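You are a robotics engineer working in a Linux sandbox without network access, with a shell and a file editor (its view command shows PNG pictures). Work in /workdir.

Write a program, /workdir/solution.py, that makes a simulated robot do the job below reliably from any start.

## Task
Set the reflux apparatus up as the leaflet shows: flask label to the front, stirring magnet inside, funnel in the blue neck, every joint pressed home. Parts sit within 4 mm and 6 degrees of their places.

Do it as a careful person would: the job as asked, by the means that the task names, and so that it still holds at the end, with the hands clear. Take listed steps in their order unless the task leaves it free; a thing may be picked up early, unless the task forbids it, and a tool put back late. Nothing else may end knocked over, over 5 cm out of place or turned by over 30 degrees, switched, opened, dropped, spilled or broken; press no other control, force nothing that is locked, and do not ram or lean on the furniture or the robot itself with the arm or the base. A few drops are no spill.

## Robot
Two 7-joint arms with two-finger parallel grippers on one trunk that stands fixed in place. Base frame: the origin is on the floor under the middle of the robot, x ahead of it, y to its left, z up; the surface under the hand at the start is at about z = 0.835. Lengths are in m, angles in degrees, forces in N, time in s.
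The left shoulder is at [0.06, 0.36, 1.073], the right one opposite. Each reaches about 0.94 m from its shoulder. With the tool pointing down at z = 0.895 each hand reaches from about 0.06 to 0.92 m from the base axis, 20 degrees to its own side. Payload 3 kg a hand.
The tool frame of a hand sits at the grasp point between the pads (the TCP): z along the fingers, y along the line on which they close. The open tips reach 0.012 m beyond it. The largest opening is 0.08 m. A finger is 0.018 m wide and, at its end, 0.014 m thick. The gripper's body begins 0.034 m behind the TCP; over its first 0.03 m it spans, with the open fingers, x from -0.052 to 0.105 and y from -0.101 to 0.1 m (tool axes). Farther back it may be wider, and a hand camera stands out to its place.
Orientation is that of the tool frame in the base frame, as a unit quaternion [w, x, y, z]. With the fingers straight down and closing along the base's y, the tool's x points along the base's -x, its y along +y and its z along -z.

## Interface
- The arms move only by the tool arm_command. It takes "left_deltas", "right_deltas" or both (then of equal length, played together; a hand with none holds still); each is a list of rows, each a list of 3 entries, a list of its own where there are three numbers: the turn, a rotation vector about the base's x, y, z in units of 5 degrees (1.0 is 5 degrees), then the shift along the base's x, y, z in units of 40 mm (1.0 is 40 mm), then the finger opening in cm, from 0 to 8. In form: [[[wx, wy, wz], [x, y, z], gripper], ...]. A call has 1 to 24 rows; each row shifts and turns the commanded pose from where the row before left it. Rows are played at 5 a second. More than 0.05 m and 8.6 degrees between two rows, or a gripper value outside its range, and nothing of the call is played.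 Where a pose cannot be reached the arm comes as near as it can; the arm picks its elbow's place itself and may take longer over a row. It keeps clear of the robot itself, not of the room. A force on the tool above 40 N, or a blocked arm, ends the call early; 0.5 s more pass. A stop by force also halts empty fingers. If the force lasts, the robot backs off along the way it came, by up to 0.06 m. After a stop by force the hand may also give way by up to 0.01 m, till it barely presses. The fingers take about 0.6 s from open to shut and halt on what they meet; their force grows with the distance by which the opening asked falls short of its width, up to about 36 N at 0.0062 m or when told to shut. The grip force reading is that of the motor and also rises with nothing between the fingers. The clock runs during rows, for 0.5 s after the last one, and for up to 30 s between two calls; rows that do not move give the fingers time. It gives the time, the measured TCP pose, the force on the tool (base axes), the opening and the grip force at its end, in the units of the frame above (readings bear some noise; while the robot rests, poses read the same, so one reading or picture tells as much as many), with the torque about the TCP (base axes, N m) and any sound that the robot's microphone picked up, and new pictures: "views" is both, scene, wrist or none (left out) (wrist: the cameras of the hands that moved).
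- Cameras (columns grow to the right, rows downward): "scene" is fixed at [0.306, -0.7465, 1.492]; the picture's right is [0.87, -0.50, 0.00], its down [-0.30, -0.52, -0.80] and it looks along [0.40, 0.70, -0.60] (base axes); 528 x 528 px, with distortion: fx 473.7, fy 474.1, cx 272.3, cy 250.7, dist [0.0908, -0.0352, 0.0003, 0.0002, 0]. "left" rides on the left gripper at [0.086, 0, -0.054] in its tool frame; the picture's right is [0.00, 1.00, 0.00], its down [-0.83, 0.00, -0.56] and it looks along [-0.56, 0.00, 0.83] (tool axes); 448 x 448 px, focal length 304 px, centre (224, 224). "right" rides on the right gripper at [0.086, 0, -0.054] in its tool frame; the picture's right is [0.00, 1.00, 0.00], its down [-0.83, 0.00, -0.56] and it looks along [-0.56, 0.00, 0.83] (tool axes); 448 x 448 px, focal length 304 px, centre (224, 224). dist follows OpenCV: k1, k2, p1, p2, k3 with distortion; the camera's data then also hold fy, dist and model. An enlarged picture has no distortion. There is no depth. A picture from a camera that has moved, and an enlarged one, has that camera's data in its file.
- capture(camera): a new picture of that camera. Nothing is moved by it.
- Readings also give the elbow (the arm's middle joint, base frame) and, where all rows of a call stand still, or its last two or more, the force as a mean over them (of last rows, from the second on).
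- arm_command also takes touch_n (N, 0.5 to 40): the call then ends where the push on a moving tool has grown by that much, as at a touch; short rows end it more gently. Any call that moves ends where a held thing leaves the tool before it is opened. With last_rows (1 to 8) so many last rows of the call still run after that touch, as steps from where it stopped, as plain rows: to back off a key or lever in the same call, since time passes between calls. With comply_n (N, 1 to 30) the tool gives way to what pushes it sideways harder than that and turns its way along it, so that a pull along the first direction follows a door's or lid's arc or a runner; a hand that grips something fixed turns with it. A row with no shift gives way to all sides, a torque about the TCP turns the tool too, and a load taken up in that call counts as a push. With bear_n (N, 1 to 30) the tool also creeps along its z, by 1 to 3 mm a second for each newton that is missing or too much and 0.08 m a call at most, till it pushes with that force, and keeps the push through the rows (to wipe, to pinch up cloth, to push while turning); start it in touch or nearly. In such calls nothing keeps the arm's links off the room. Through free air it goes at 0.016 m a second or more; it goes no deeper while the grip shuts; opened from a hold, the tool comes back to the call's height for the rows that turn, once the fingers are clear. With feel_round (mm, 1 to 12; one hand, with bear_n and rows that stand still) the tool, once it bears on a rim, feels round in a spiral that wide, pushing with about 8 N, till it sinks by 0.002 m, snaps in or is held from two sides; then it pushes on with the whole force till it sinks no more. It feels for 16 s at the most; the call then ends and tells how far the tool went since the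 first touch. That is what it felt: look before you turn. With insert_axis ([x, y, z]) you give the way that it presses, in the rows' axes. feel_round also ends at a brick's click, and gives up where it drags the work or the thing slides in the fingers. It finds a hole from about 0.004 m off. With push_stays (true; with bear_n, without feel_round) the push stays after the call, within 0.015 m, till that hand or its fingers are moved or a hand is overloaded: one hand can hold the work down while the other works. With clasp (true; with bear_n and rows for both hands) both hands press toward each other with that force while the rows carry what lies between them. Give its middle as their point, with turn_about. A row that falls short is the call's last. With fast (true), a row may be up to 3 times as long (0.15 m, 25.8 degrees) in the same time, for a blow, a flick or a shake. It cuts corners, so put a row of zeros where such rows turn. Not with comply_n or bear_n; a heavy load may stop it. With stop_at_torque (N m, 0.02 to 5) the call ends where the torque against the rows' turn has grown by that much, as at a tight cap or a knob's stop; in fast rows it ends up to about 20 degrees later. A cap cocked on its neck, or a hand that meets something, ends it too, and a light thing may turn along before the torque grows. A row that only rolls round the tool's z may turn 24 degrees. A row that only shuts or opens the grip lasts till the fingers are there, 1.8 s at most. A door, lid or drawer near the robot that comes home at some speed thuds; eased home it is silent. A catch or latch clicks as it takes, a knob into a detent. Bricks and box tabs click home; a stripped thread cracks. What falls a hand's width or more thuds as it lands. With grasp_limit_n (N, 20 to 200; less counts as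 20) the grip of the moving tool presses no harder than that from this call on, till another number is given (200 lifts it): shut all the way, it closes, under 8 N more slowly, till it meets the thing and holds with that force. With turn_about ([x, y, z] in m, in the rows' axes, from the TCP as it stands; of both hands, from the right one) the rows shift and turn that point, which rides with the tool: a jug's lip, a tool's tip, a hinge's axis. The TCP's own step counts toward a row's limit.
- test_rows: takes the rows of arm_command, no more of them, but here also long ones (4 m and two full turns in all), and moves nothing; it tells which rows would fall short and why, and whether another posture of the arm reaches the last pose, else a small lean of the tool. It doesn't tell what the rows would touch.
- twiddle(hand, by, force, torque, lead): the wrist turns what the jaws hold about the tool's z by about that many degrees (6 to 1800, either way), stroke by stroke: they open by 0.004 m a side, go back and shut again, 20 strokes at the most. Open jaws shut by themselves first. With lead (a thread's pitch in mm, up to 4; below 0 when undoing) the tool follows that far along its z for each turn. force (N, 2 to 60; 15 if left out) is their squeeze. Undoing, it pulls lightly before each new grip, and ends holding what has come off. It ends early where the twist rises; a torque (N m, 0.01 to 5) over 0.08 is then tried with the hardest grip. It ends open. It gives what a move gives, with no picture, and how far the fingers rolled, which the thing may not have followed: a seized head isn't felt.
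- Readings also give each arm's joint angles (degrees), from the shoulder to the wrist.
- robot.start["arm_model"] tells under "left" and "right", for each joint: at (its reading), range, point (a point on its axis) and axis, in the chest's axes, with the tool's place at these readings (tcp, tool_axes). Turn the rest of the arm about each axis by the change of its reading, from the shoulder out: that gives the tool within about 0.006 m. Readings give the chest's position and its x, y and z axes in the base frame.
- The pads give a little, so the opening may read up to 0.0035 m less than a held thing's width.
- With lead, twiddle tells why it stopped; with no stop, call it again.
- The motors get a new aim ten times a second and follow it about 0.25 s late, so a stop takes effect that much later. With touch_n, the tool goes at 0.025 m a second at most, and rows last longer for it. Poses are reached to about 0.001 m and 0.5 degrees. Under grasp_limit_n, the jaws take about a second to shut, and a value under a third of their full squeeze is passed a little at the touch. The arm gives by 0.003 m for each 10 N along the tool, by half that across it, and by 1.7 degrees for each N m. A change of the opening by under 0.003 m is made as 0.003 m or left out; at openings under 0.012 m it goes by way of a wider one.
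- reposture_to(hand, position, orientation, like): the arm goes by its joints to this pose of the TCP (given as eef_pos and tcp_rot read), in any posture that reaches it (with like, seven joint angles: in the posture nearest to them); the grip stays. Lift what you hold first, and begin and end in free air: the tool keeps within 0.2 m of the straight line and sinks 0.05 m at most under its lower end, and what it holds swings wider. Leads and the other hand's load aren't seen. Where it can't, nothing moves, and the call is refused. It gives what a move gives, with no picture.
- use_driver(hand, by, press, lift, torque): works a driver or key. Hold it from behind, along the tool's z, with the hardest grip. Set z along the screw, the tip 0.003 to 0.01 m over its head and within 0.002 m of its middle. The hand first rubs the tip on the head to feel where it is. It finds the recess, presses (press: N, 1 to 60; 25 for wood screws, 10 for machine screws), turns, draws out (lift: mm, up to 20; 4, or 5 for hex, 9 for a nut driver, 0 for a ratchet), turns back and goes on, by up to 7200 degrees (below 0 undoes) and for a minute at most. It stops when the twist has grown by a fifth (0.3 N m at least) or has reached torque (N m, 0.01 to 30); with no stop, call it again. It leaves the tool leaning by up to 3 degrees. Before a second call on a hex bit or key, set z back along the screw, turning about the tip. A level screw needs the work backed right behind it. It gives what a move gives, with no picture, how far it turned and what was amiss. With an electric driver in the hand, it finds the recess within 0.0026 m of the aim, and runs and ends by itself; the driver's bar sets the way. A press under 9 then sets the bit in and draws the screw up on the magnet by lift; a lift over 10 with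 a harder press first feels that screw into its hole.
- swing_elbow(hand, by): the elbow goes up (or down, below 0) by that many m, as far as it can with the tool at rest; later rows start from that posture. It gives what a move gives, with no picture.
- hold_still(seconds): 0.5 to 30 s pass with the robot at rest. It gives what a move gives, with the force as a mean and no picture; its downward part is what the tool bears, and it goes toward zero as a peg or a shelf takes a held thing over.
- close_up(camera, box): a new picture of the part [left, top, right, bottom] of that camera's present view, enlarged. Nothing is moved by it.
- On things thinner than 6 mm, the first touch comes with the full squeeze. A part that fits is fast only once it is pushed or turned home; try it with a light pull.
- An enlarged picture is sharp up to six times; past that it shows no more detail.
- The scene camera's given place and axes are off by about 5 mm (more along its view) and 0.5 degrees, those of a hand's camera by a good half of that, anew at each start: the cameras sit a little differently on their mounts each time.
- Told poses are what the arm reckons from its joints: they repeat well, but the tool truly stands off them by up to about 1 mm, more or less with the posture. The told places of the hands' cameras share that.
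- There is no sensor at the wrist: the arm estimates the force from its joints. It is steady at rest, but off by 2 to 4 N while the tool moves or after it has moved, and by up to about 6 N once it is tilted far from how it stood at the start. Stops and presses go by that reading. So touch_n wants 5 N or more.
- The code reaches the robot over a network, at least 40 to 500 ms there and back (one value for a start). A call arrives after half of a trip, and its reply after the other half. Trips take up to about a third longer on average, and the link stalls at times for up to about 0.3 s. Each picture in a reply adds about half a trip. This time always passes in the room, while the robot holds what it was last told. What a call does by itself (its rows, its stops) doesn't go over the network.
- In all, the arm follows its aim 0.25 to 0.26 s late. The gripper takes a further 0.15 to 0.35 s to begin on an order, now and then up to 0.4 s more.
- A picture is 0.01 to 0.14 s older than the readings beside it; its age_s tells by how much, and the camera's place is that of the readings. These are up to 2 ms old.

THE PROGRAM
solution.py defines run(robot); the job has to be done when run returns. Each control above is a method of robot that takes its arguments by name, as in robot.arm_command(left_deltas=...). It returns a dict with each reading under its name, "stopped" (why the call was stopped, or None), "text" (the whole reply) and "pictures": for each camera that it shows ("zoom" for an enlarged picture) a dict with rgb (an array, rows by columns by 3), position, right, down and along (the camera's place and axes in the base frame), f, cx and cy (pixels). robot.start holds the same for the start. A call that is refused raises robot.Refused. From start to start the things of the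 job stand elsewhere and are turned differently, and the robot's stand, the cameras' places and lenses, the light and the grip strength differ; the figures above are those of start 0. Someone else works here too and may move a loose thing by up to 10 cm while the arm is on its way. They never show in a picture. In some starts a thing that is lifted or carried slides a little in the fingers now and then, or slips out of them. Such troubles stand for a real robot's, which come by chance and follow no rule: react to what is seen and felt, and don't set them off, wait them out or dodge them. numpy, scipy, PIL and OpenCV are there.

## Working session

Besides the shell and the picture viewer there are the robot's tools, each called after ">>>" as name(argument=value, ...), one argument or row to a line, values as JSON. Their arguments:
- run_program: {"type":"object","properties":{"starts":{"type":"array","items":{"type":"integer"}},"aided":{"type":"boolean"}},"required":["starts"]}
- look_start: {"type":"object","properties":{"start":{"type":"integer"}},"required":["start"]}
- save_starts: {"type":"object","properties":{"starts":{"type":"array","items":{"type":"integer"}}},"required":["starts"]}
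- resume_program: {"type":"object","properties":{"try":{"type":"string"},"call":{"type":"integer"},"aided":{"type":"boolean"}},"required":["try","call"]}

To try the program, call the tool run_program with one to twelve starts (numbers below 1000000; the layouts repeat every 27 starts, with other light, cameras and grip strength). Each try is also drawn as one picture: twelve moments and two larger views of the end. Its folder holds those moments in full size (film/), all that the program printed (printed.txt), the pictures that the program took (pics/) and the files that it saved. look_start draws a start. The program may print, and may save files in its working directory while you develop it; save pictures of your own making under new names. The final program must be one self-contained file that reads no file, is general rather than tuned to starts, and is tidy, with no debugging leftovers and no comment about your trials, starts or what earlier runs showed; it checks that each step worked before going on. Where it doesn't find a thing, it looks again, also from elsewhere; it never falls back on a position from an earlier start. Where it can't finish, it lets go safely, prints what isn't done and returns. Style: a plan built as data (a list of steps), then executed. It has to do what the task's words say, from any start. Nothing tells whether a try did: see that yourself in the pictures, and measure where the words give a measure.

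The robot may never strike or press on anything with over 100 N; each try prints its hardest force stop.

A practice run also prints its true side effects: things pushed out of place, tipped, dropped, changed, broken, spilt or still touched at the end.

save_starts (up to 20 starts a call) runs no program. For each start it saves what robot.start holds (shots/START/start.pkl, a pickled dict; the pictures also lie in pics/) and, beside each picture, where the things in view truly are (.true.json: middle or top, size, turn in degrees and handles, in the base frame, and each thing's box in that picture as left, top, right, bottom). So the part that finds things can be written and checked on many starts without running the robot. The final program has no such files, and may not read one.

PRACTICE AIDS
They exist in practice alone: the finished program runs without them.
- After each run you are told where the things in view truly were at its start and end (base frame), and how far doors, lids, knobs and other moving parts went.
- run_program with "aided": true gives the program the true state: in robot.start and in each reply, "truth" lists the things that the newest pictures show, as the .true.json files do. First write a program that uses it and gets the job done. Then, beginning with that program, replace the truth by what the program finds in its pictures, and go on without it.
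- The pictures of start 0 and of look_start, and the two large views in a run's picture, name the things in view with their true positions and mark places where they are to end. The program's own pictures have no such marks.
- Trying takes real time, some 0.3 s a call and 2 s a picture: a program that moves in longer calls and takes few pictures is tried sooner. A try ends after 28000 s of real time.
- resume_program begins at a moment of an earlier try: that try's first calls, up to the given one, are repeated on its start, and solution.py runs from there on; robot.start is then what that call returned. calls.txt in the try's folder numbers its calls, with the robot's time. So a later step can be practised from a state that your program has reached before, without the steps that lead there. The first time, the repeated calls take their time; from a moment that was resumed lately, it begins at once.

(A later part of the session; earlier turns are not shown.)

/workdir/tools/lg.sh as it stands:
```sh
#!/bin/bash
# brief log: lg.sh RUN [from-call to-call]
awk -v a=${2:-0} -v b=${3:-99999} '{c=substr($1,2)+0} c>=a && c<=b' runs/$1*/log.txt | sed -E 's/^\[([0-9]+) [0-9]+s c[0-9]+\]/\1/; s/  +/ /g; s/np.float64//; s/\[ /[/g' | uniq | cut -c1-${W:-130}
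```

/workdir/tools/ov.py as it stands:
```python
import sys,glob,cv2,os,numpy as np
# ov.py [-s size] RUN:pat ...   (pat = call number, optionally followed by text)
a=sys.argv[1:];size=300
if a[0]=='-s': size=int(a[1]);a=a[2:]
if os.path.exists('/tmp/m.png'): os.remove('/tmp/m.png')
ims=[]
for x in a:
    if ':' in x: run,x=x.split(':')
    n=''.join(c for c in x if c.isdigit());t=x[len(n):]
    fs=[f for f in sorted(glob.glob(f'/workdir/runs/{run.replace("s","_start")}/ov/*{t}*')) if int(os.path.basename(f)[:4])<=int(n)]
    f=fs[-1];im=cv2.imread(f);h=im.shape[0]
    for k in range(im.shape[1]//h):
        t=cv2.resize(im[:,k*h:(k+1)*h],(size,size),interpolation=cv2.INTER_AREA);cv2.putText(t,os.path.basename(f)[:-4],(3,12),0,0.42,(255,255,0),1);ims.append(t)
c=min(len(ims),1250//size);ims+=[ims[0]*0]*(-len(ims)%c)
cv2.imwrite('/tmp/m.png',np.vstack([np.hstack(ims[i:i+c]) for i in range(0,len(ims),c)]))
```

```bash
cd /workdir; W=130 tools/lg.sh 038_start59 70 1100 | grep -vE ' refit | gw | sunk | inserted | host |HEARD snap|rolled' | awk '$1<340 || $1>780' | head -70
```

```text
75 search funnel 3 q0.73 m0.37 [579.6 -249.1 861.1] [-0.95 -0.05 -0.3 ] 99 err[0 0 -1]
75 STEP set the heating block up
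75 goal [755. 30.3 834.7] ['dial', 'bung']
75 take dial left tilt30 cost1.07 key(True, 757, 0) open32
94 held dial q0.85 tip [-3.2 -7.3 -3.3] 5.6d w12.2 err[-1 -1 2]
94 put_down dial [707. 390.3 854. ]
119 search dial 3 q0.83 m0.73 [658.8 391.5 853. ] [-1. 0.04 -0.04] 177 err[0 0 1]
119 take bung left tilt13 cost0.93 key(False, 123, 0) open41
133 put_down bung [620.7 296.6 845.2]
158 search bung 3 q0.70 m0.59 [613.3 317.9 845.3] [-0.53 0.85 -0. ] 120 err[-1 0 0]
158 drag left 1.61 60.8mm 0.0d
172 STEP flask into the block, label to the front
172 take flask left tilt34 cost0.57 key(False, 162, (120.0)) open40
184 held flask q0.66 tip [-0.6 0.6 0.2] 0.4d w19.8 err[0 1 0]
184 put_down flask [660. 165.3 834.7]
217 search flask 3 q0.69 m0.09 [658.5 165.5 903.4] [0. 0. 1.] -0 err[0 0 1] yaw-0
232 search flask 6 q0.69 m0.23 [658.3 165.8 902.9] [0. 0. 1.] -0 err[-1 0 1] yaw-0
232 take flask left tilt0 cost0.12 key(False, 0, (45.0)) open50
244 STOP arm_command stopped in row 5 (hing left the tool {'left': [1.3, -0.5, -0.4]}
244 !! Trouble the flask has slipped out of the fingers
258 search flask 3 q0.70 m0.12 [657.5 165.9 903. ] [0. 0. 1.] -0 err[0 0 1] yaw-0
273 search flask 6 q0.70 m0.24 [657.4 166. 902.8] [0. 0. 1.] -0 err[-1 0 1] yaw-0
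273 take flask left tilt0 cost0.12 key(False, 0, (240.0)) open50
286 held flask q0.71 tip [0.1 0.4 -0.3] 0.4d w30.1 err[0 0 0] yaw+0
308 held flask q0.77 tip [1.5 0.6 0.3] 0.6d w30.1 err[0 1 0] yaw+1
309 lined left tilt0 cost0.03 keyNone open52
329 pressed [1] locked 1 set() tip-seat [0.6 -0.2 0. ] 0.5d
332 STEP dial thermometer into the block's well
332 take dial left tilt17 cost0.24 key(False, 27, 0) open52
785 pressed [1] locked 6 set() tip-seat [0. 0.4 -0.4] 0.4d
788 STEP condenser into the middle neck
788 take condenser left tilt45 cost0.25 key(False, 153, (270.0)) open40
805 held condenser q0.38 tip [4.8 -3.1 2.3] 123.7d w17.9 err[8 -16 22] yaw-123
833 held condenser q0.39 tip [-6. -2.2 -0.9] 62.6d w17.9 err[10 1 20] yaw-61
833 !! Replan the plan no longer fits
840 HEARD pop
860 held condenser q0.42 tip [-17.7 3.3 0.2] 91.7d w17.9 err[-2 0 20] yaw+30
860 !! Replan the plan no longer fits
860 put_down condenser False
871 STOP arm_command stopped in row 6 (TOUCH {'left': [2.2, -0.3, 1.6]}
895 search condenser 3 q0.86 m0.65 [869.2 -76.2 855.7] [0.17 0.99 -0. ] 170 err[0 1 0]
895 !! Replan the plan no longer fits
895 nudge condenser right 1.65 20 73.7mm 60.0d
928 search condenser 3 q0.74 m0.49 [872.1 -89.2 858.4] [-0.05 1. -0. ] 3 err[0 0 -1]
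928 nudge condenser right -0.22 3 20.0mm 0.0d
959 search condenser 3 q0.93 m0.76 [859.4 -71.6 846.7] [-0.02 1. -0. ] 1 err[0 0 0]
959 !! Hemmed the fingers cannot get at the condenser
976 search condenser 3 q0.92 m0.76 [859.3 -71.4 846.7] [-0.02 1. -0. ] 1 err[0 1 0]
976 !! Hemmed the fingers cannot get at the condenser
993 search condenser 3 q0.92 m0.77 [859.3 -71.4 846.7] [-0.02 1. -0. ] 1 err[0 1 0]
993 !! Hemmed the fingers cannot get at the condenser
1011 search condenser 3 q0.92 m0.76 [859.2 -71.4 846.7] [-0.02 1. -0. ] 1 err[0 1 0]
1011 !! Hemmed the fingers cannot get at the condenser
1028 search condenser 3 q0.92 m0.77 [859.3 -71.4 846.7] [-0.02 1. -0. ] 1 err[0 1 0]
1028 !! Hemmed the fingers cannot get at the condenser
1028 !! Not done, because the fingers cannot get at the condenser: condenser into the middle neck; drying tube onto the condenser;
1033 END real 3027s open 1 rss 294
```

```bash
cd /workdir; W=150 tools/lg.sh 038_start64 585 782 | grep -E 'host|held|felt|sunk|pressed|STOP'; W=130 tools/lg.sh 038_start59 0 810 | grep -E 'condenser' | head -24; python3 tools/ov.py -s 250 038s59:805held 038s59:833held 2>&1 | tail -3
```

```text
594 host adaptor q0.69 [0.79 0.58] [-0.1 0.1 0. ] 0.0d
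594 held sleeve q0.66 tip [1. 0.2 -0.9] 1.7d w19.6 err[0 0 0]
600 sunk tip-seat [-0.2 0.1 10.4] 0.2d w19.6
601 STOP arm_command stopped in row 3 ( TOUCH {'right': [-0.8, 0.3, -2.2]}
602 felt tip-seat [-3.2 -1.2 0.8] 1.0d
608 pressed [1, -1] locked 2 set() tip-seat [-3.9 -1.2 -0.2] 0.8d
630 pressed [1] locked 3 {'sleeve', 'flask', 'adaptor'} 
651 held thermometer q0.58 tip [-0.6 -0.1 1.9] 0.2d w4.9 err[0 0 0]
674 host sleeve q0.78 [0.81 0.75 0.79 0.78] [-4.6 -2.4 0. ] 0.0d
675 held thermometer q0.72 tip [-0.8 0.4 1.5] 2.8d w4.9 err[0 0 2]
687 host sleeve q0.78 [0.79 0.76 0.79 0.76] [0. 0.1 -0.1] 0.0d
688 held thermometer q0.70 tip [-0.7 0.3 -0.2] 0.9d w4.9 err[0 0 1]
692 sunk tip-seat [0.2 0.2 129.9] 0.1d w4.9
705 pressed [1, -1, -1] locked 2 set() tip-seat [-0.5 -0. 0.6] 0.1d
735 pressed [1] locked 3 {'sleeve', 'flask', 'thermometer', 'adaptor'} 
757 pressed [] locked 3 {'sleeve', 'flask', 'thermometer', 'adaptor'} 
779 pressed [1] locked 4 {'sleeve', 'thermometer', 'adaptor'} 
39 search condenser 14 q0.80 m0.61 [782.4 -152.1 918.3] [0. 0. 1.] -99 err[0 0 0] yaw-1
788 STEP condenser into the middle neck
788 take condenser left tilt45 cost0.25 key(False, 153, (270.0)) open40
798 refit condenser q0.60 0.6mm 0.2d err[1 0 1] yaw-1
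798 refit condenser q0.36 6.0mm 3.7d err[6 -2 0] yaw-5
800 refit condenser q0.58 0.5mm 0.4d err[0 0 1] yaw-0
800 refit condenser q0.36 5.3mm 5.0d err[6 -2 0] yaw-6
802 refit condenser q0.62 0.4mm 0.5d err[0 0 1] yaw-0
802 refit condenser q0.32 1.5mm 0.3d err[1 0 0] yaw-1
805 held condenser q0.38 tip [4.8 -3.1 2.3] 123.7d w17.9 err[8 -16 22] yaw-123
```

View /tmp/m.png

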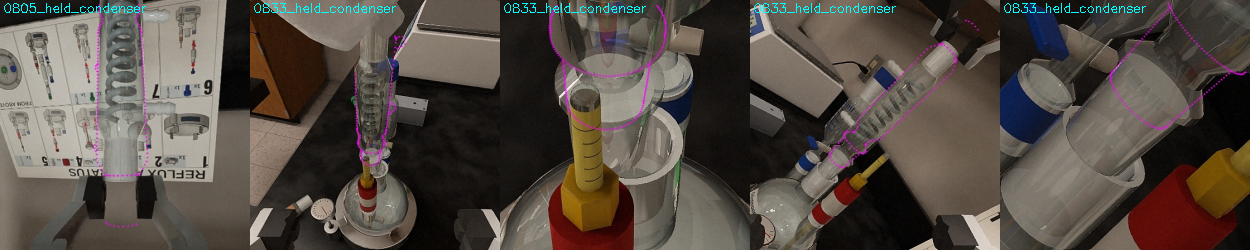

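```bash
cd /workdir; for d in runs/035_start* runs/037_start* runs/038_start*; do awk -v s=$(basename $d) '/ STEP /{st=$5} / gw /{g=$0} / felt /{ sub(/.*gw/,"gw",g); sub(/ M .*/,"",g); f=$0; sub(/.*felt/,"felt",f); print s, st, g, "=>", f}' $d/log.txt; done | sed -E 's/ +/ /g; s/\[ /[/g' | cut -c1-170; for s in 60 62; do grep -B3 -A2 '40 N' runs/038_start$s/log.txt | grep -v refit | cut -c1-150; done; cat tools/held.py | head -30
```

```text
035_start31 sleeve gw 9.1 tip-seat [-0.7 0.2 7.4] 0.2d dF [0.1 0.2 0.1] F [0.4 -0.1 1. ] => felt tip-seat [-0.9 -0.5 1.2] 0.2d
035_start33 sleeve gw 8.7 tip-seat [0.3 0.1 7.8] 0.3d dF [0.3 -0.1 -0.1] F [0.1 0.5 0.7] => felt tip-seat [-0.8 -1.8 0.9] 0.6d
037_start42 sleeve gw 8.9 tip-seat [0.6 -0.1 8.8] 0.2d dF [-0.1 0.2 0.1] F [-0.3 0.6 0.2] => felt tip-seat [-0.3 0.8 2.1] 0.8d
037_start43 sleeve gw 9.3 tip-seat [0.4 0.1 8.7] 0.2d dF [0. -0.2 0.9] F [-0.1 -0.3 0.1] => felt tip-seat [-0. 0.5 2. ] 0.4d
037_start44 sleeve gw 8.7 tip-seat [-0.2 0.1 9.3] 0.2d dF [0.2 0.6 -0.2] F [0. 0.8 0.3] => felt tip-seat [0.2 -0.4 2.3] 0.2d
037_start45 sleeve gw 8.8 tip-seat [0.1 0.2 9.4] 0.3d dF [-0.4 -0.2 0.4] F [-0.6 -0.7 -0.4] => felt tip-seat [0.3 0.1 2.7] 0.3d
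037_start47 stopper gw 19.6 tip-seat [-0.4 0. 25.6] 0.3d dF [0.8 -0.6 -1.6] F [0. -0.6 2.9] => felt tip-seat [-3.4 5.8 25.2] 0.8d
037_start47 stopper gw 19.6 tip-seat [-0.4 0. 25.6] 0.3d dF [0.8 -0.6 -1.6] F [0. -0.6 2.9] => felt tip-seat [-6.5 10.3 6.1] 1.8d
037_start47 stopper gw 20.8 tip-seat [0.5 0.1 25.9] 0.1d dF [-0.8 -0.9 -4.2] F [-1. -1.1 1.1] => felt tip-seat [1.5 -5.9 4.7] 0.6d
037_start48 stopper gw 17.1 tip-seat [-0.3 0.1 21.7] 0.0d dF [-0.2 -0.3 0.1] F [-2.1 -1.7 2. ] => felt tip-seat [3.3 4.4 1.9] 0.7d
037_start52 bung gw 17.4 tip-seat [-0.6 -0.4 19. ] 0.3d dF [-1.2 0. 1.3] F [-1.6 1.6 0.5] => felt tip-seat [-2.4 -1.7 0.3] 0.3d
037_start53 sleeve gw 9.2 tip-seat [0.1 0. 8.2] 0.2d dF [0.7 -1. 0.5] F [-0.1 -1.2 1.7] => felt tip-seat [-0.5 0.2 1.4] 0.4d
038_start55 sleeve gw 8.6 tip-seat [0.1 -0.2 8.1] 0.1d dF [-0.1 -0.7 -0.2] F [-0.8 -0.5 1.3] => felt tip-seat [-0.9 0.5 1.3] 0.6d
038_start60 sleeve gw 9.1 tip-seat [0.4 0.2 9.3] 0.1d dF [-0.4 -0.3 -2. ] F [-0.4 0.4 -0.4] => felt tip-seat [0.2 0.3 2.5] 0.1d
038_start64 sleeve gw 9.4 tip-seat [-0.4 0.2 6.9] 0.1d dF [0.8 0.2 -1.4] F [-0.8 0.3 -2.2] => felt tip-seat [-3.2 -1.2 0.8] 1.0d
[740 1194s c331]    gw 1.3 [641.6 -79.6 976.3] dF [-1.2 -0.7 21.8] F [-1.6 -0.2 22.6] M [0.06 0.22 0.11] w29.9
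[741 1196s c331]    gw 1.3 [641.6 -79.6 976.2] dF [-1.9 -1.2 23.7] F [-2.3 -0.7 24.5] M [0.1  0.24 0.13] w29.9
[742 1197s c331]    gw 1.3 [641.6 -79.5 975.7] dF [-2.2 -1.6 25. ] F [-2.6 -1.1 25.8] M [0.13 0.29 0.18] w29.9
[743 1198s c331]   STOP arm_command stopped in row 3 ( on the tool passed its limit at 40 N (the readings are from after the stop) {'right': [-0.2, 0.
[743 1198s c331]    gw 1.3 [641.7 -79.6 974.8] dF [ 0.2  0.  -0.2] F [-0.2  0.5  0.6] M [0.03 0.08 0.12] w29.9
[744 1199s c331]   pressed [] locked 3 {'sleeve', 'thermometer', 'flask', 'adaptor'} 
[783 1250s c367]  nudge condenser right 2.00 14 130.0mm 0.0d
[797 1283s c368]   STOP arm_command stopped in row 5 ( on the tool passed its limit at 40 N (the readings are from after the stop) {'right': [-1.4, 0.
[810 1299s c373]   search condenser 3 q0.90 m0.77 [ 617.1 -350.   848.8] [ 0.08 -1.   -0.  ] 5 err[0 0 1]
[810 1299s c385]  nudge condenser right 2.00 11 100.0mm 0.0d
exec(open('/workdir/tools/dev.py').read())
NAME={'block':'heating block','magnet':'stirring magnet','dial':'dial thermometer','flask':'three-neck flask','adaptor':'thermometer adaptor','sleeve':'rubber sleeve','thermometer':'stem thermometer','funnel':'dropping funnel','stopper':'funnel stopper','condenser':'coil condenser','drying tube':'drying tube','bung':'vented bung'}
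class FakeRig:
    def __init__(s,d): s.d=d
    def tool(s,h): return s.d['tools'][h]
    def width(s,h): return s.d['widths'][h]
def case(f):
    d=pickle.load(open(f,'rb'));b=Bench.__new__(Bench);b.rig=FakeRig(d);b.held=Held(*d['held']) if d['held'] else None
    b.world=World({n:(PARTS[n].shape if n in PARTS else FURNITURE.get(n,LEAFLET),T) for n,T in d['poses'].items()})
    views=[]
    for rgb,pose,ff,c,tcp,ax in d['views']:
        v=View.__new__(View);v.rgb,v.pose,v.f,v.centre,v.tcp,v.told_axes,v.size=rgb,pose,ff,c,tcp,ax,rgb.shape[0]
        own=[h for h in HANDS if np.linalg.norm(d['tools'][h][:3,3]-tcp)<0.002]
        v.screens=[(hand_shape(round(d['widths'][h]/MM),h not in own),d['tools'][h]) for h in HANDS if h in own or (b.held and h==b.held.hand)]
        views.append(v)
    return b,views,{t['name']:t for t in d['truth'] or []}
def err(name,T,truth):
    t=truth.get(NAME[name])
    if not t: return 'no truth'
    e=(apply(T,PARTS[name].shape.middle*(EZ if name=='flask' else 1))-t['centre'])*1e3
    return 'e%s tilt%+.0f(%d)'%(e.round().astype(int),angle_between(T[:3,2],EZ)-t['tilt'],t['tilt'])+(' yaw%+.0f'%wrap(heading(T[:3,0])+90-t['yaw']) if t['tilt']<25 and PARTS[name].period==360 else '')
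```

```bash
cd /workdir && wc -l src/*.py && ls tools exp && ls runs | tail -15 && ls resume.txt 2>/dev/null
```

```text
   298 src/a_geom.py
   224 src/b_parts.py
   272 src/c_fit.py
   464 src/d_find.py
   122 src/e_arm.py
   108 src/f_world.py
   469 src/g_plan.py
   176 src/h_rig.py
   290 src/i_bench.py
   573 src/j_job.py
  2996 total
exp:
common.py
e1.py
e2.py
gt0.py
pop.py
tail.py
tail_survey.py
x.py
x0.py
x1.py
x2.py
xb.py

tools:
base.py
build.py
cal.py
cal12.pkl
ck.py
dbg.py
det.py
dev.py
dry.py
ed.py
exp.py
gt.py
gt0.pkl
gt1.pkl
gt10.pkl
gt11.pkl
gt2.pkl
gt3.pkl
gt4.pkl
gt5.pkl
gt6.pkl
gt7.pkl
gt8.pkl
gt9.pkl
held.py
hug.py
lg.sh
mont.py
ov.py
par.sh
picks.py
plan.py
sm.sh
srch.py
tab.py
037_start52
037_start53
038_start54
038_start55
038_start56
038_start57
038_start58
038_start59
038_start60
038_start61
038_start62
038_start63
038_start64
038_start65
dry
```

```bash
cd /workdir && cat src/i_bench.py
```

```text
# ---------------------------------------------------------------- keeping track of things

PARK = {hand: frame(DOWN, (0.40, 0.42 * SIDE[hand], 1.2)) for hand in HANDS}
STATIONS = {hand: [frame(turn(EZ, yaw) @ DOWN, (x, y, 1.14)) for x, y, yaw in stations] for hand, stations in (
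    ("right", [(0.56, -0.50, 0), (0.56, -0.22, 0), (0.69, -0.10, -90), (0.70, -0.36, -90), (0.70, -0.40, 0),
               (0.70, -0.58, 90), (0.70, -0.30, 90), (0.69, -0.12, 20)]),
    ("left", [(0.56, 0.27, 0), (0.56, 0.0, 0), (0.69, 0.08, 90), (0.70, 0.22, 0), (0.70, 0.36, -90), (0.69, 0.10, -90)]))}
SURE, PLAUSIBLE, FAINT = 0.42, 0.28, 0.21
SOFT = ("sleeve", "bung")

Held = collections.namedtuple("Held", "hand name grasp width")


def best_fit(name, T, views, world, fit_from, swung=()):
    """The best fit from a pose and its look-alikes. fit_from takes a pose and how much wider to search, 0 to 1.

    Where that is not sure, wider searches have their say, and those from the swung poses.
    """
    fit, flipped = fit_from(T, 0), variants(name, T)[1:]
    rivals = [fit_from(start, 0) for start in flipped]
    if name == "flask" or better(fit, rivals, 0).quality < SURE + 0.1:
        fit = better(fit, [fit_from(T, 1), *(fit_from(start, 0.3) for start in swung)], 0.04)
        rivals += [fit_from(start, 1) for start in flipped]
    fit = better(fit, rivals, 0.08)
    return best_roll(name, fit, views, world, lambda start: fit_from(start, 0))


class Bench:
    """Knows where things are, looks for them again when they have moved, and takes the arms past them."""

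    def __init__(self, robot):
        self.rig = Rig(robot)
        self.planner = Planner(self.rig.arms)
        self.world = World()
        self.tower = ["block"]
        self.lost = set()
        self.held = None
        self.barred = []

    def loose(self):
        return [name for name in PARTS if name in self.world.things and name not in self.tower]

    def middle(self, name):
        return apply(self.world.pose(name), PARTS[name].shape.middle)

    def held_pose(self):
        return self.rig.tool(self.held.hand) @ inverse(self.held.grasp)

    def put(self, name, T):
        """Note a part's pose; the whole tower goes along with any of its parts."""
        if name in self.tower and name in self.world.things:
            change = T @ inverse(self.world.pose(name))
            for other in self.tower:
                self.world.put(other, change @ self.world.pose(other))
        self.world.put(name, T)

    def around(self, hand):
        """All that a hand has to keep clear of."""
        world = self.world.joined(self.rig.body(OTHER[hand]))
        return world.plus(self.held.name, self.held_pose()) if self.held and self.held.hand != hand else world

    def go(self, hand, tool, q):
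        """Take a hand, and what it holds, to a pose with about this posture."""
        load = None
        if self.held and self.held.hand == hand:
            skin = PARTS[self.held.name].shape.skin(0.008)
            load = apply(inverse(self.held.grasp), skin[::1 + len(skin) // 200])
        path = self.planner.route(hand, self.rig.joints(hand), self.rig.arms[hand].follow(q, tool)[0],
                                  self.around(hand).joined(TRUNK), self.rig.width(hand), load)
        if path is None:
            raise NoWay(f"the {hand} hand finds no free way")
        self.rig.travel(hand, path, tool)
        self.rig.move(hand, tool)

    def reach(self, hand, tool):
        """Take a hand to a pose in its easiest posture."""
        (q,), (cost,) = self.planner.postures(hand, self.around(hand), tool[None])
        if not np.isfinite(cost):
            raise NoWay(f"the {hand} hand cannot reach a pose")
        self.go(hand, tool, q)

    def park(self, hand):
        """Take a hand out of the way; the other one goes first where it bars that."""
        if separation(self.rig.tool(hand), PARK[hand])[0] > 0.02:
            try:
                self.reach(hand, PARK[hand])
            except NoWay:
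                self.reach(OTHER[hand], PARK[OTHER[hand]])
                self.reach(hand, PARK[hand])

    def survey(self):
        """Look over the whole counter, set the cameras right and find the room and the parts."""
        views, close_ups = [], {hand: [] for hand in HANDS}
        for hand, stations in STATIONS.items():
            self.rig.move(OTHER[hand], PARK[OTHER[hand]], 0.04)
            for k, station in enumerate(stations):
                self.rig.move(hand, station, 0.04, rest=1)
                views.append((hand, self.rig.look(hand)))
                close_ups[hand] += [self.rig.look(hand, box=box) for box in FINGER_BOXES if k in (1, 2)]
        self.rig.move(hand, PARK[hand], 0.04)
        self.rig.calibrate(views, close_ups)
        views = [view for _, view in views]
        racks = Search(views, World()).racks()
        if racks.quality < 0.3:
            raise Trouble("the racks are not to be seen")
        self.world = World({name: (shape, racks.pose) for name, shape in FURNITURE.items()})
        self.world.things["leaflet"] = (LEAFLET, Search(views, self.world).leaflet().pose)
        self.lost = set(PARTS)
        self.search(list(PARTS), views)
        self.find_lost()

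    def search(self, names, views, last=None):
        """Search views for lost parts. One that shows faintly, or seems to lean, stays lost till a closer look agrees."""
        search = Search(views, self.world.without(*names, *(self.tower if "block" in names else ())))
        for name in names:
            known = self.world.pose(name) if name in self.world.things else None
            fit, merit = search.block(known) if name == "block" else search.part(name, last)
            again = known is not None and alike(PARTS[name], fit.pose, known, 0.025)
            settled = last is not None or at_rest(name, fit.pose, self.world) is not None
            if (merit > SURE and settled) or (again and merit > FAINT and fit.quality > SURE):
                self.lost.discard(name)
            if name not in self.lost or (merit > FAINT and known is None):
                self.put(name, fit.pose)
                search.world.put(name, fit.pose)
                search.explain(name)

    def search_nearby(self):
        """Look for each lost part round the place where it last was."""
        for name in [name for name in PARTS if name in self.lost and name in self.world.things]:
            last, views = self.world.pose(name), []
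            for view in self.views_of(self.middle(name) * (1, 1, 0) + (TABLE + 0.03) * EZ):
                views.append(view)
                if len(views) in (3, 6):
                    self.search([name], views, last)
                if name not in self.lost:
                    break

    def find_lost(self):
        """Look for the lost parts nearby, and then all over the counter. What is not found is struck off."""
        self.search_nearby()
        if self.lost:
            self.world = self.world.without(*(self.lost - {"block"}))
            self.search([name for name in PARTS if name in self.lost], list(self.views_of_all()))
            self.search_nearby()
            self.world, self.lost = self.world.without(*(self.lost - {"block"})), self.lost & {"block"}

    def find(self, name):
        """Make sure that the block and a part are known."""
        self.lost |= {name, "block"} - set(self.world.things) - {self.held and self.held.name}
        self.find_lost()
        if self.lost or not (self.held or name in self.world.things):
            raise Trouble(f"the {'block' if self.lost else name} is not to be found")

    def free_hands(self):
        return [hand for hand in HANDS if not (self.held and self.held.hand == hand)]

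    def views_of(self, centre):
        """Up to six views of a place from all round, taken as they are asked for."""
        hand = max(self.free_hands(), key=lambda hand: SIDE[hand] * centre[1])
        if not self.held:
            self.park(OTHER[hand])
        self.rig.grip(hand, OPEN)
        world, taken = self.around(hand), []
        costs, bearings, tools, q = self.planner.viewpoints(hand, centre + 0.03 * np.vstack([np.eye(3), -np.eye(3)[:2]]), world,
                                                            screens_for(None, world.without(*self.lost)), (0.28, 0.34), (45, 65))
        while len(taken) < 6 and len(costs) and np.isfinite(costs.min()):
            crowding = sum(ramp(abs(wrap(bearings - bearing)), 110, 0) for bearing in taken)
            k = np.argmin(costs + 3 * crowding + 0.004 * abs(q - self.rig.joints(hand)).max(1))
            costs[abs(q - q[k]).max(1) < 25] = np.inf
            with contextlib.suppress(NoWay):
                self.go(hand, tools[k], q[k])
                taken.append(bearings[k])
                yield self.rig.look(hand)

    def views_of_all(self):
        """Views of the whole counter, each from a little beside the survey's station."""
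        for hand in self.free_hands():
            if not self.held:
                self.park(OTHER[hand])
            self.rig.grip(hand, OPEN)
            for station in STATIONS[hand]:
                station = shifted(station, self.planner.rng.uniform(-0.03, 0.03, 3))
                if self.around(hand).hand_gap(station[None], OPEN)[0] > 0.018:
                    with contextlib.suppress(NoWay):
                        self.reach(hand, station)
                        yield self.rig.look(hand)

    def look_at(self, hand, name, T):
        """A close view of a part at a pose."""
        shape = PARTS[name].shape
        return self.rig.look(hand, apply(T, shape.middle), shape.extent + 0.015)

    def confirm(self, hand, name, shift=2.5 * MM, earlier=()):
        """See that a part, unless it is hidden, is in its place, and note its exact pose; else it is lost. Gives the views."""
        T = self.world.pose(name)
        views = [*earlier, self.look_at(hand, name, T)]
        fit = best_fit(name, T, views, self.world, lambda start, wide: refit(name, start, views, self.world, shift + 4 * MM * wide))
        if len(fit.by_view) and (fit.quality < FAINT or fit.by_view[-1] < FAINT):
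            self.lost.add(name)
            raise Trouble(f"the {name} is not where it was")
        if fit.quality > PLAUSIBLE:
            self.put(name, fit.pose)
        return views

    def follow_up(self, name):
        """Find a part that has just been left on the counter; it may have rolled or toppled."""
        self.lost.add(name)
        self.find_lost()

    def fit_held(self, views):
        """Measure how the held part sits between the pads, about which it may have swung. Gives the fit's quality."""
        hand, name, _, _ = self.held
        T, tool, part = self.held_pose(), self.rig.tool(hand), PARTS[name]
        closing, pivot = tool[:3, 1], apply(tool, PAD * EZ)
        roll = max(roll_error(name, 2.0), 4 * (name == "flask"))

        def fit_from(start, wide):
            scale = 0.5 if name == "magnet" else 1 + 1.5 * wide
            fit = fit_pose(part.shape, start, views, np.multiply((1.4, 2.3, 2.3), scale * MM),
                           [4.5 + 8 * wide, 1.7 + wide, roll], screens_for(name, self.world),
                           axes_from(start[:3, 2], closing), apply(inverse(start), pivot))
            return fit if part.shape.distance(apply(inverse(fit.pose) @ tool, BETWEEN_PADS)).min() < 2 * MM else Fit(start)

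        swings = (-40, -30, -20, -10, 10, 20, 30, 40) if part.shape.extent > 0.04 else ()
        fit = best_fit(name, T, views, self.world, fit_from, [turned_about(T, turn(closing, swing), pivot) for swing in swings])
        if fit.quality > PLAUSIBLE:
            self.held = self.held._replace(grasp=inverse(fit.pose) @ tool)
        return fit.quality

    def in_the_way(self, hold):
        """All that the free hand has to keep clear of while the other one goes to a hold and away from it."""
        shift = hold.tool[:3, 3] - self.rig.tool(hold.hand)[:3, 3]
        offsets = shift / 2, shift, shift + hold.away / 2, shift + hold.away
        return self.around(OTHER[hold.hand]).joined({
            (key, k): (body, shifted(pose, offset))
            for key, (body, pose) in self.rig.body(hold.hand).items() for k, offset in enumerate(offsets)})

    def stations(self, name, hold, mouth):
        """Pairs of viewpoints from which the other hand sees a held part and its host."""
        hand, shape, T = OTHER[self.held.hand], PARTS[name].shape, self.held_pose()
        tip = apply(T, shape.bounds[0] * EZ) if name != "magnet" else T[:3, 3]
        points = np.array([mouth, mouth + 4 * MM * EZ, tip, tip + 8 * MM * EZ, apply(T, shape.middle)])
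        screens = screens_for(name, self.around(hand).without(PARTS[name].host))
        pointer = None if PARTS[name].pointer is None else (apply(T, PARTS[name].pointer), [*screens, (shape, T)])
        return self.planner.view_sets(hand, self.rig.joints(hand), points, self.in_the_way(hold), screens, pointer, self.barred)

    def watch_flask(self, hold, place):
        """Bring the free hand's camera to where it sees a place in the flask from above. Gives whether it came there."""
        hand = OTHER[hold.hand]
        screens = [*screens_for("flask", self.around(hand).without("block")), (NECKS, self.world.pose("flask"))]
        points = place + 0.012 * np.array([EX, -EX, EY, -EY, 0 * EZ])
        costs, _, tools, q = self.planner.viewpoints(hand, points, self.in_the_way(hold), screens, (0.3, 0.36), (52, 44))
        for k in np.argsort(costs + 0.004 * abs(q - self.rig.joints(hand)).max(1))[:40:5]:
            with contextlib.suppress(NoWay):
                self.go(hand, tools[k], q[k])
                return True
        return False

    def observe(self, name, stations, mouth):
        """Measure with the other hand's camera how the held part stands over its host. Gives whether that part shows well."""
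        hand, host, groups = OTHER[self.held.hand], PARTS[name].host, []
        shape, T = PARTS[name].shape, self.held_pose()
        low, high = mouth - 0.04 * EZ, apply(T, shape.bounds[1] * EZ)
        radius = max(norm(high - low) / 2 + 0.01, 0.085 * (host in ("block", "flask")))
        for tool, q in stations:
            self.barred.append(q)
            self.go(hand, tool, q)
            self.barred.pop()
            groups.append([self.rig.look(hand, (low + high) / 2, radius)])
            if radius > 0.07 and name != "flask":
                groups[-1].append(self.rig.look(hand, mouth + 0.01 * EZ, 0.035))
        views = [view for group in groups for view in group]
        others = [*screens_for(host, self.world), (shape, T)]
        fit_from = functools.partial(fit_upright, host, views=views, others=others, shift=3 * MM)
        fit = fit_from(self.world.pose(host))
        if host == "flask":
            fit = best_roll(host, fit, views, self.world, fit_from)
        if fit.quality < FAINT:
            raise Unseen(f"the {host} is not where it was")
        self.put(host, fit.pose)
        for group in groups:
            offset = fit_pose(PARTS[host].shape, fit.pose, group[-1:], [MM, MM, 0.01 * MM], 0.01, others,
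                              group[0].pose[:3, :3]).pose[:3, 3] - fit.pose[:3, 3]
            for view in group:
                view.pose = shifted(view.pose, -offset)
        if name not in SOFT:
            views.append(self.look_at(self.held.hand, name, T))
        return self.fit_held(views) > PLAUSIBLE
```

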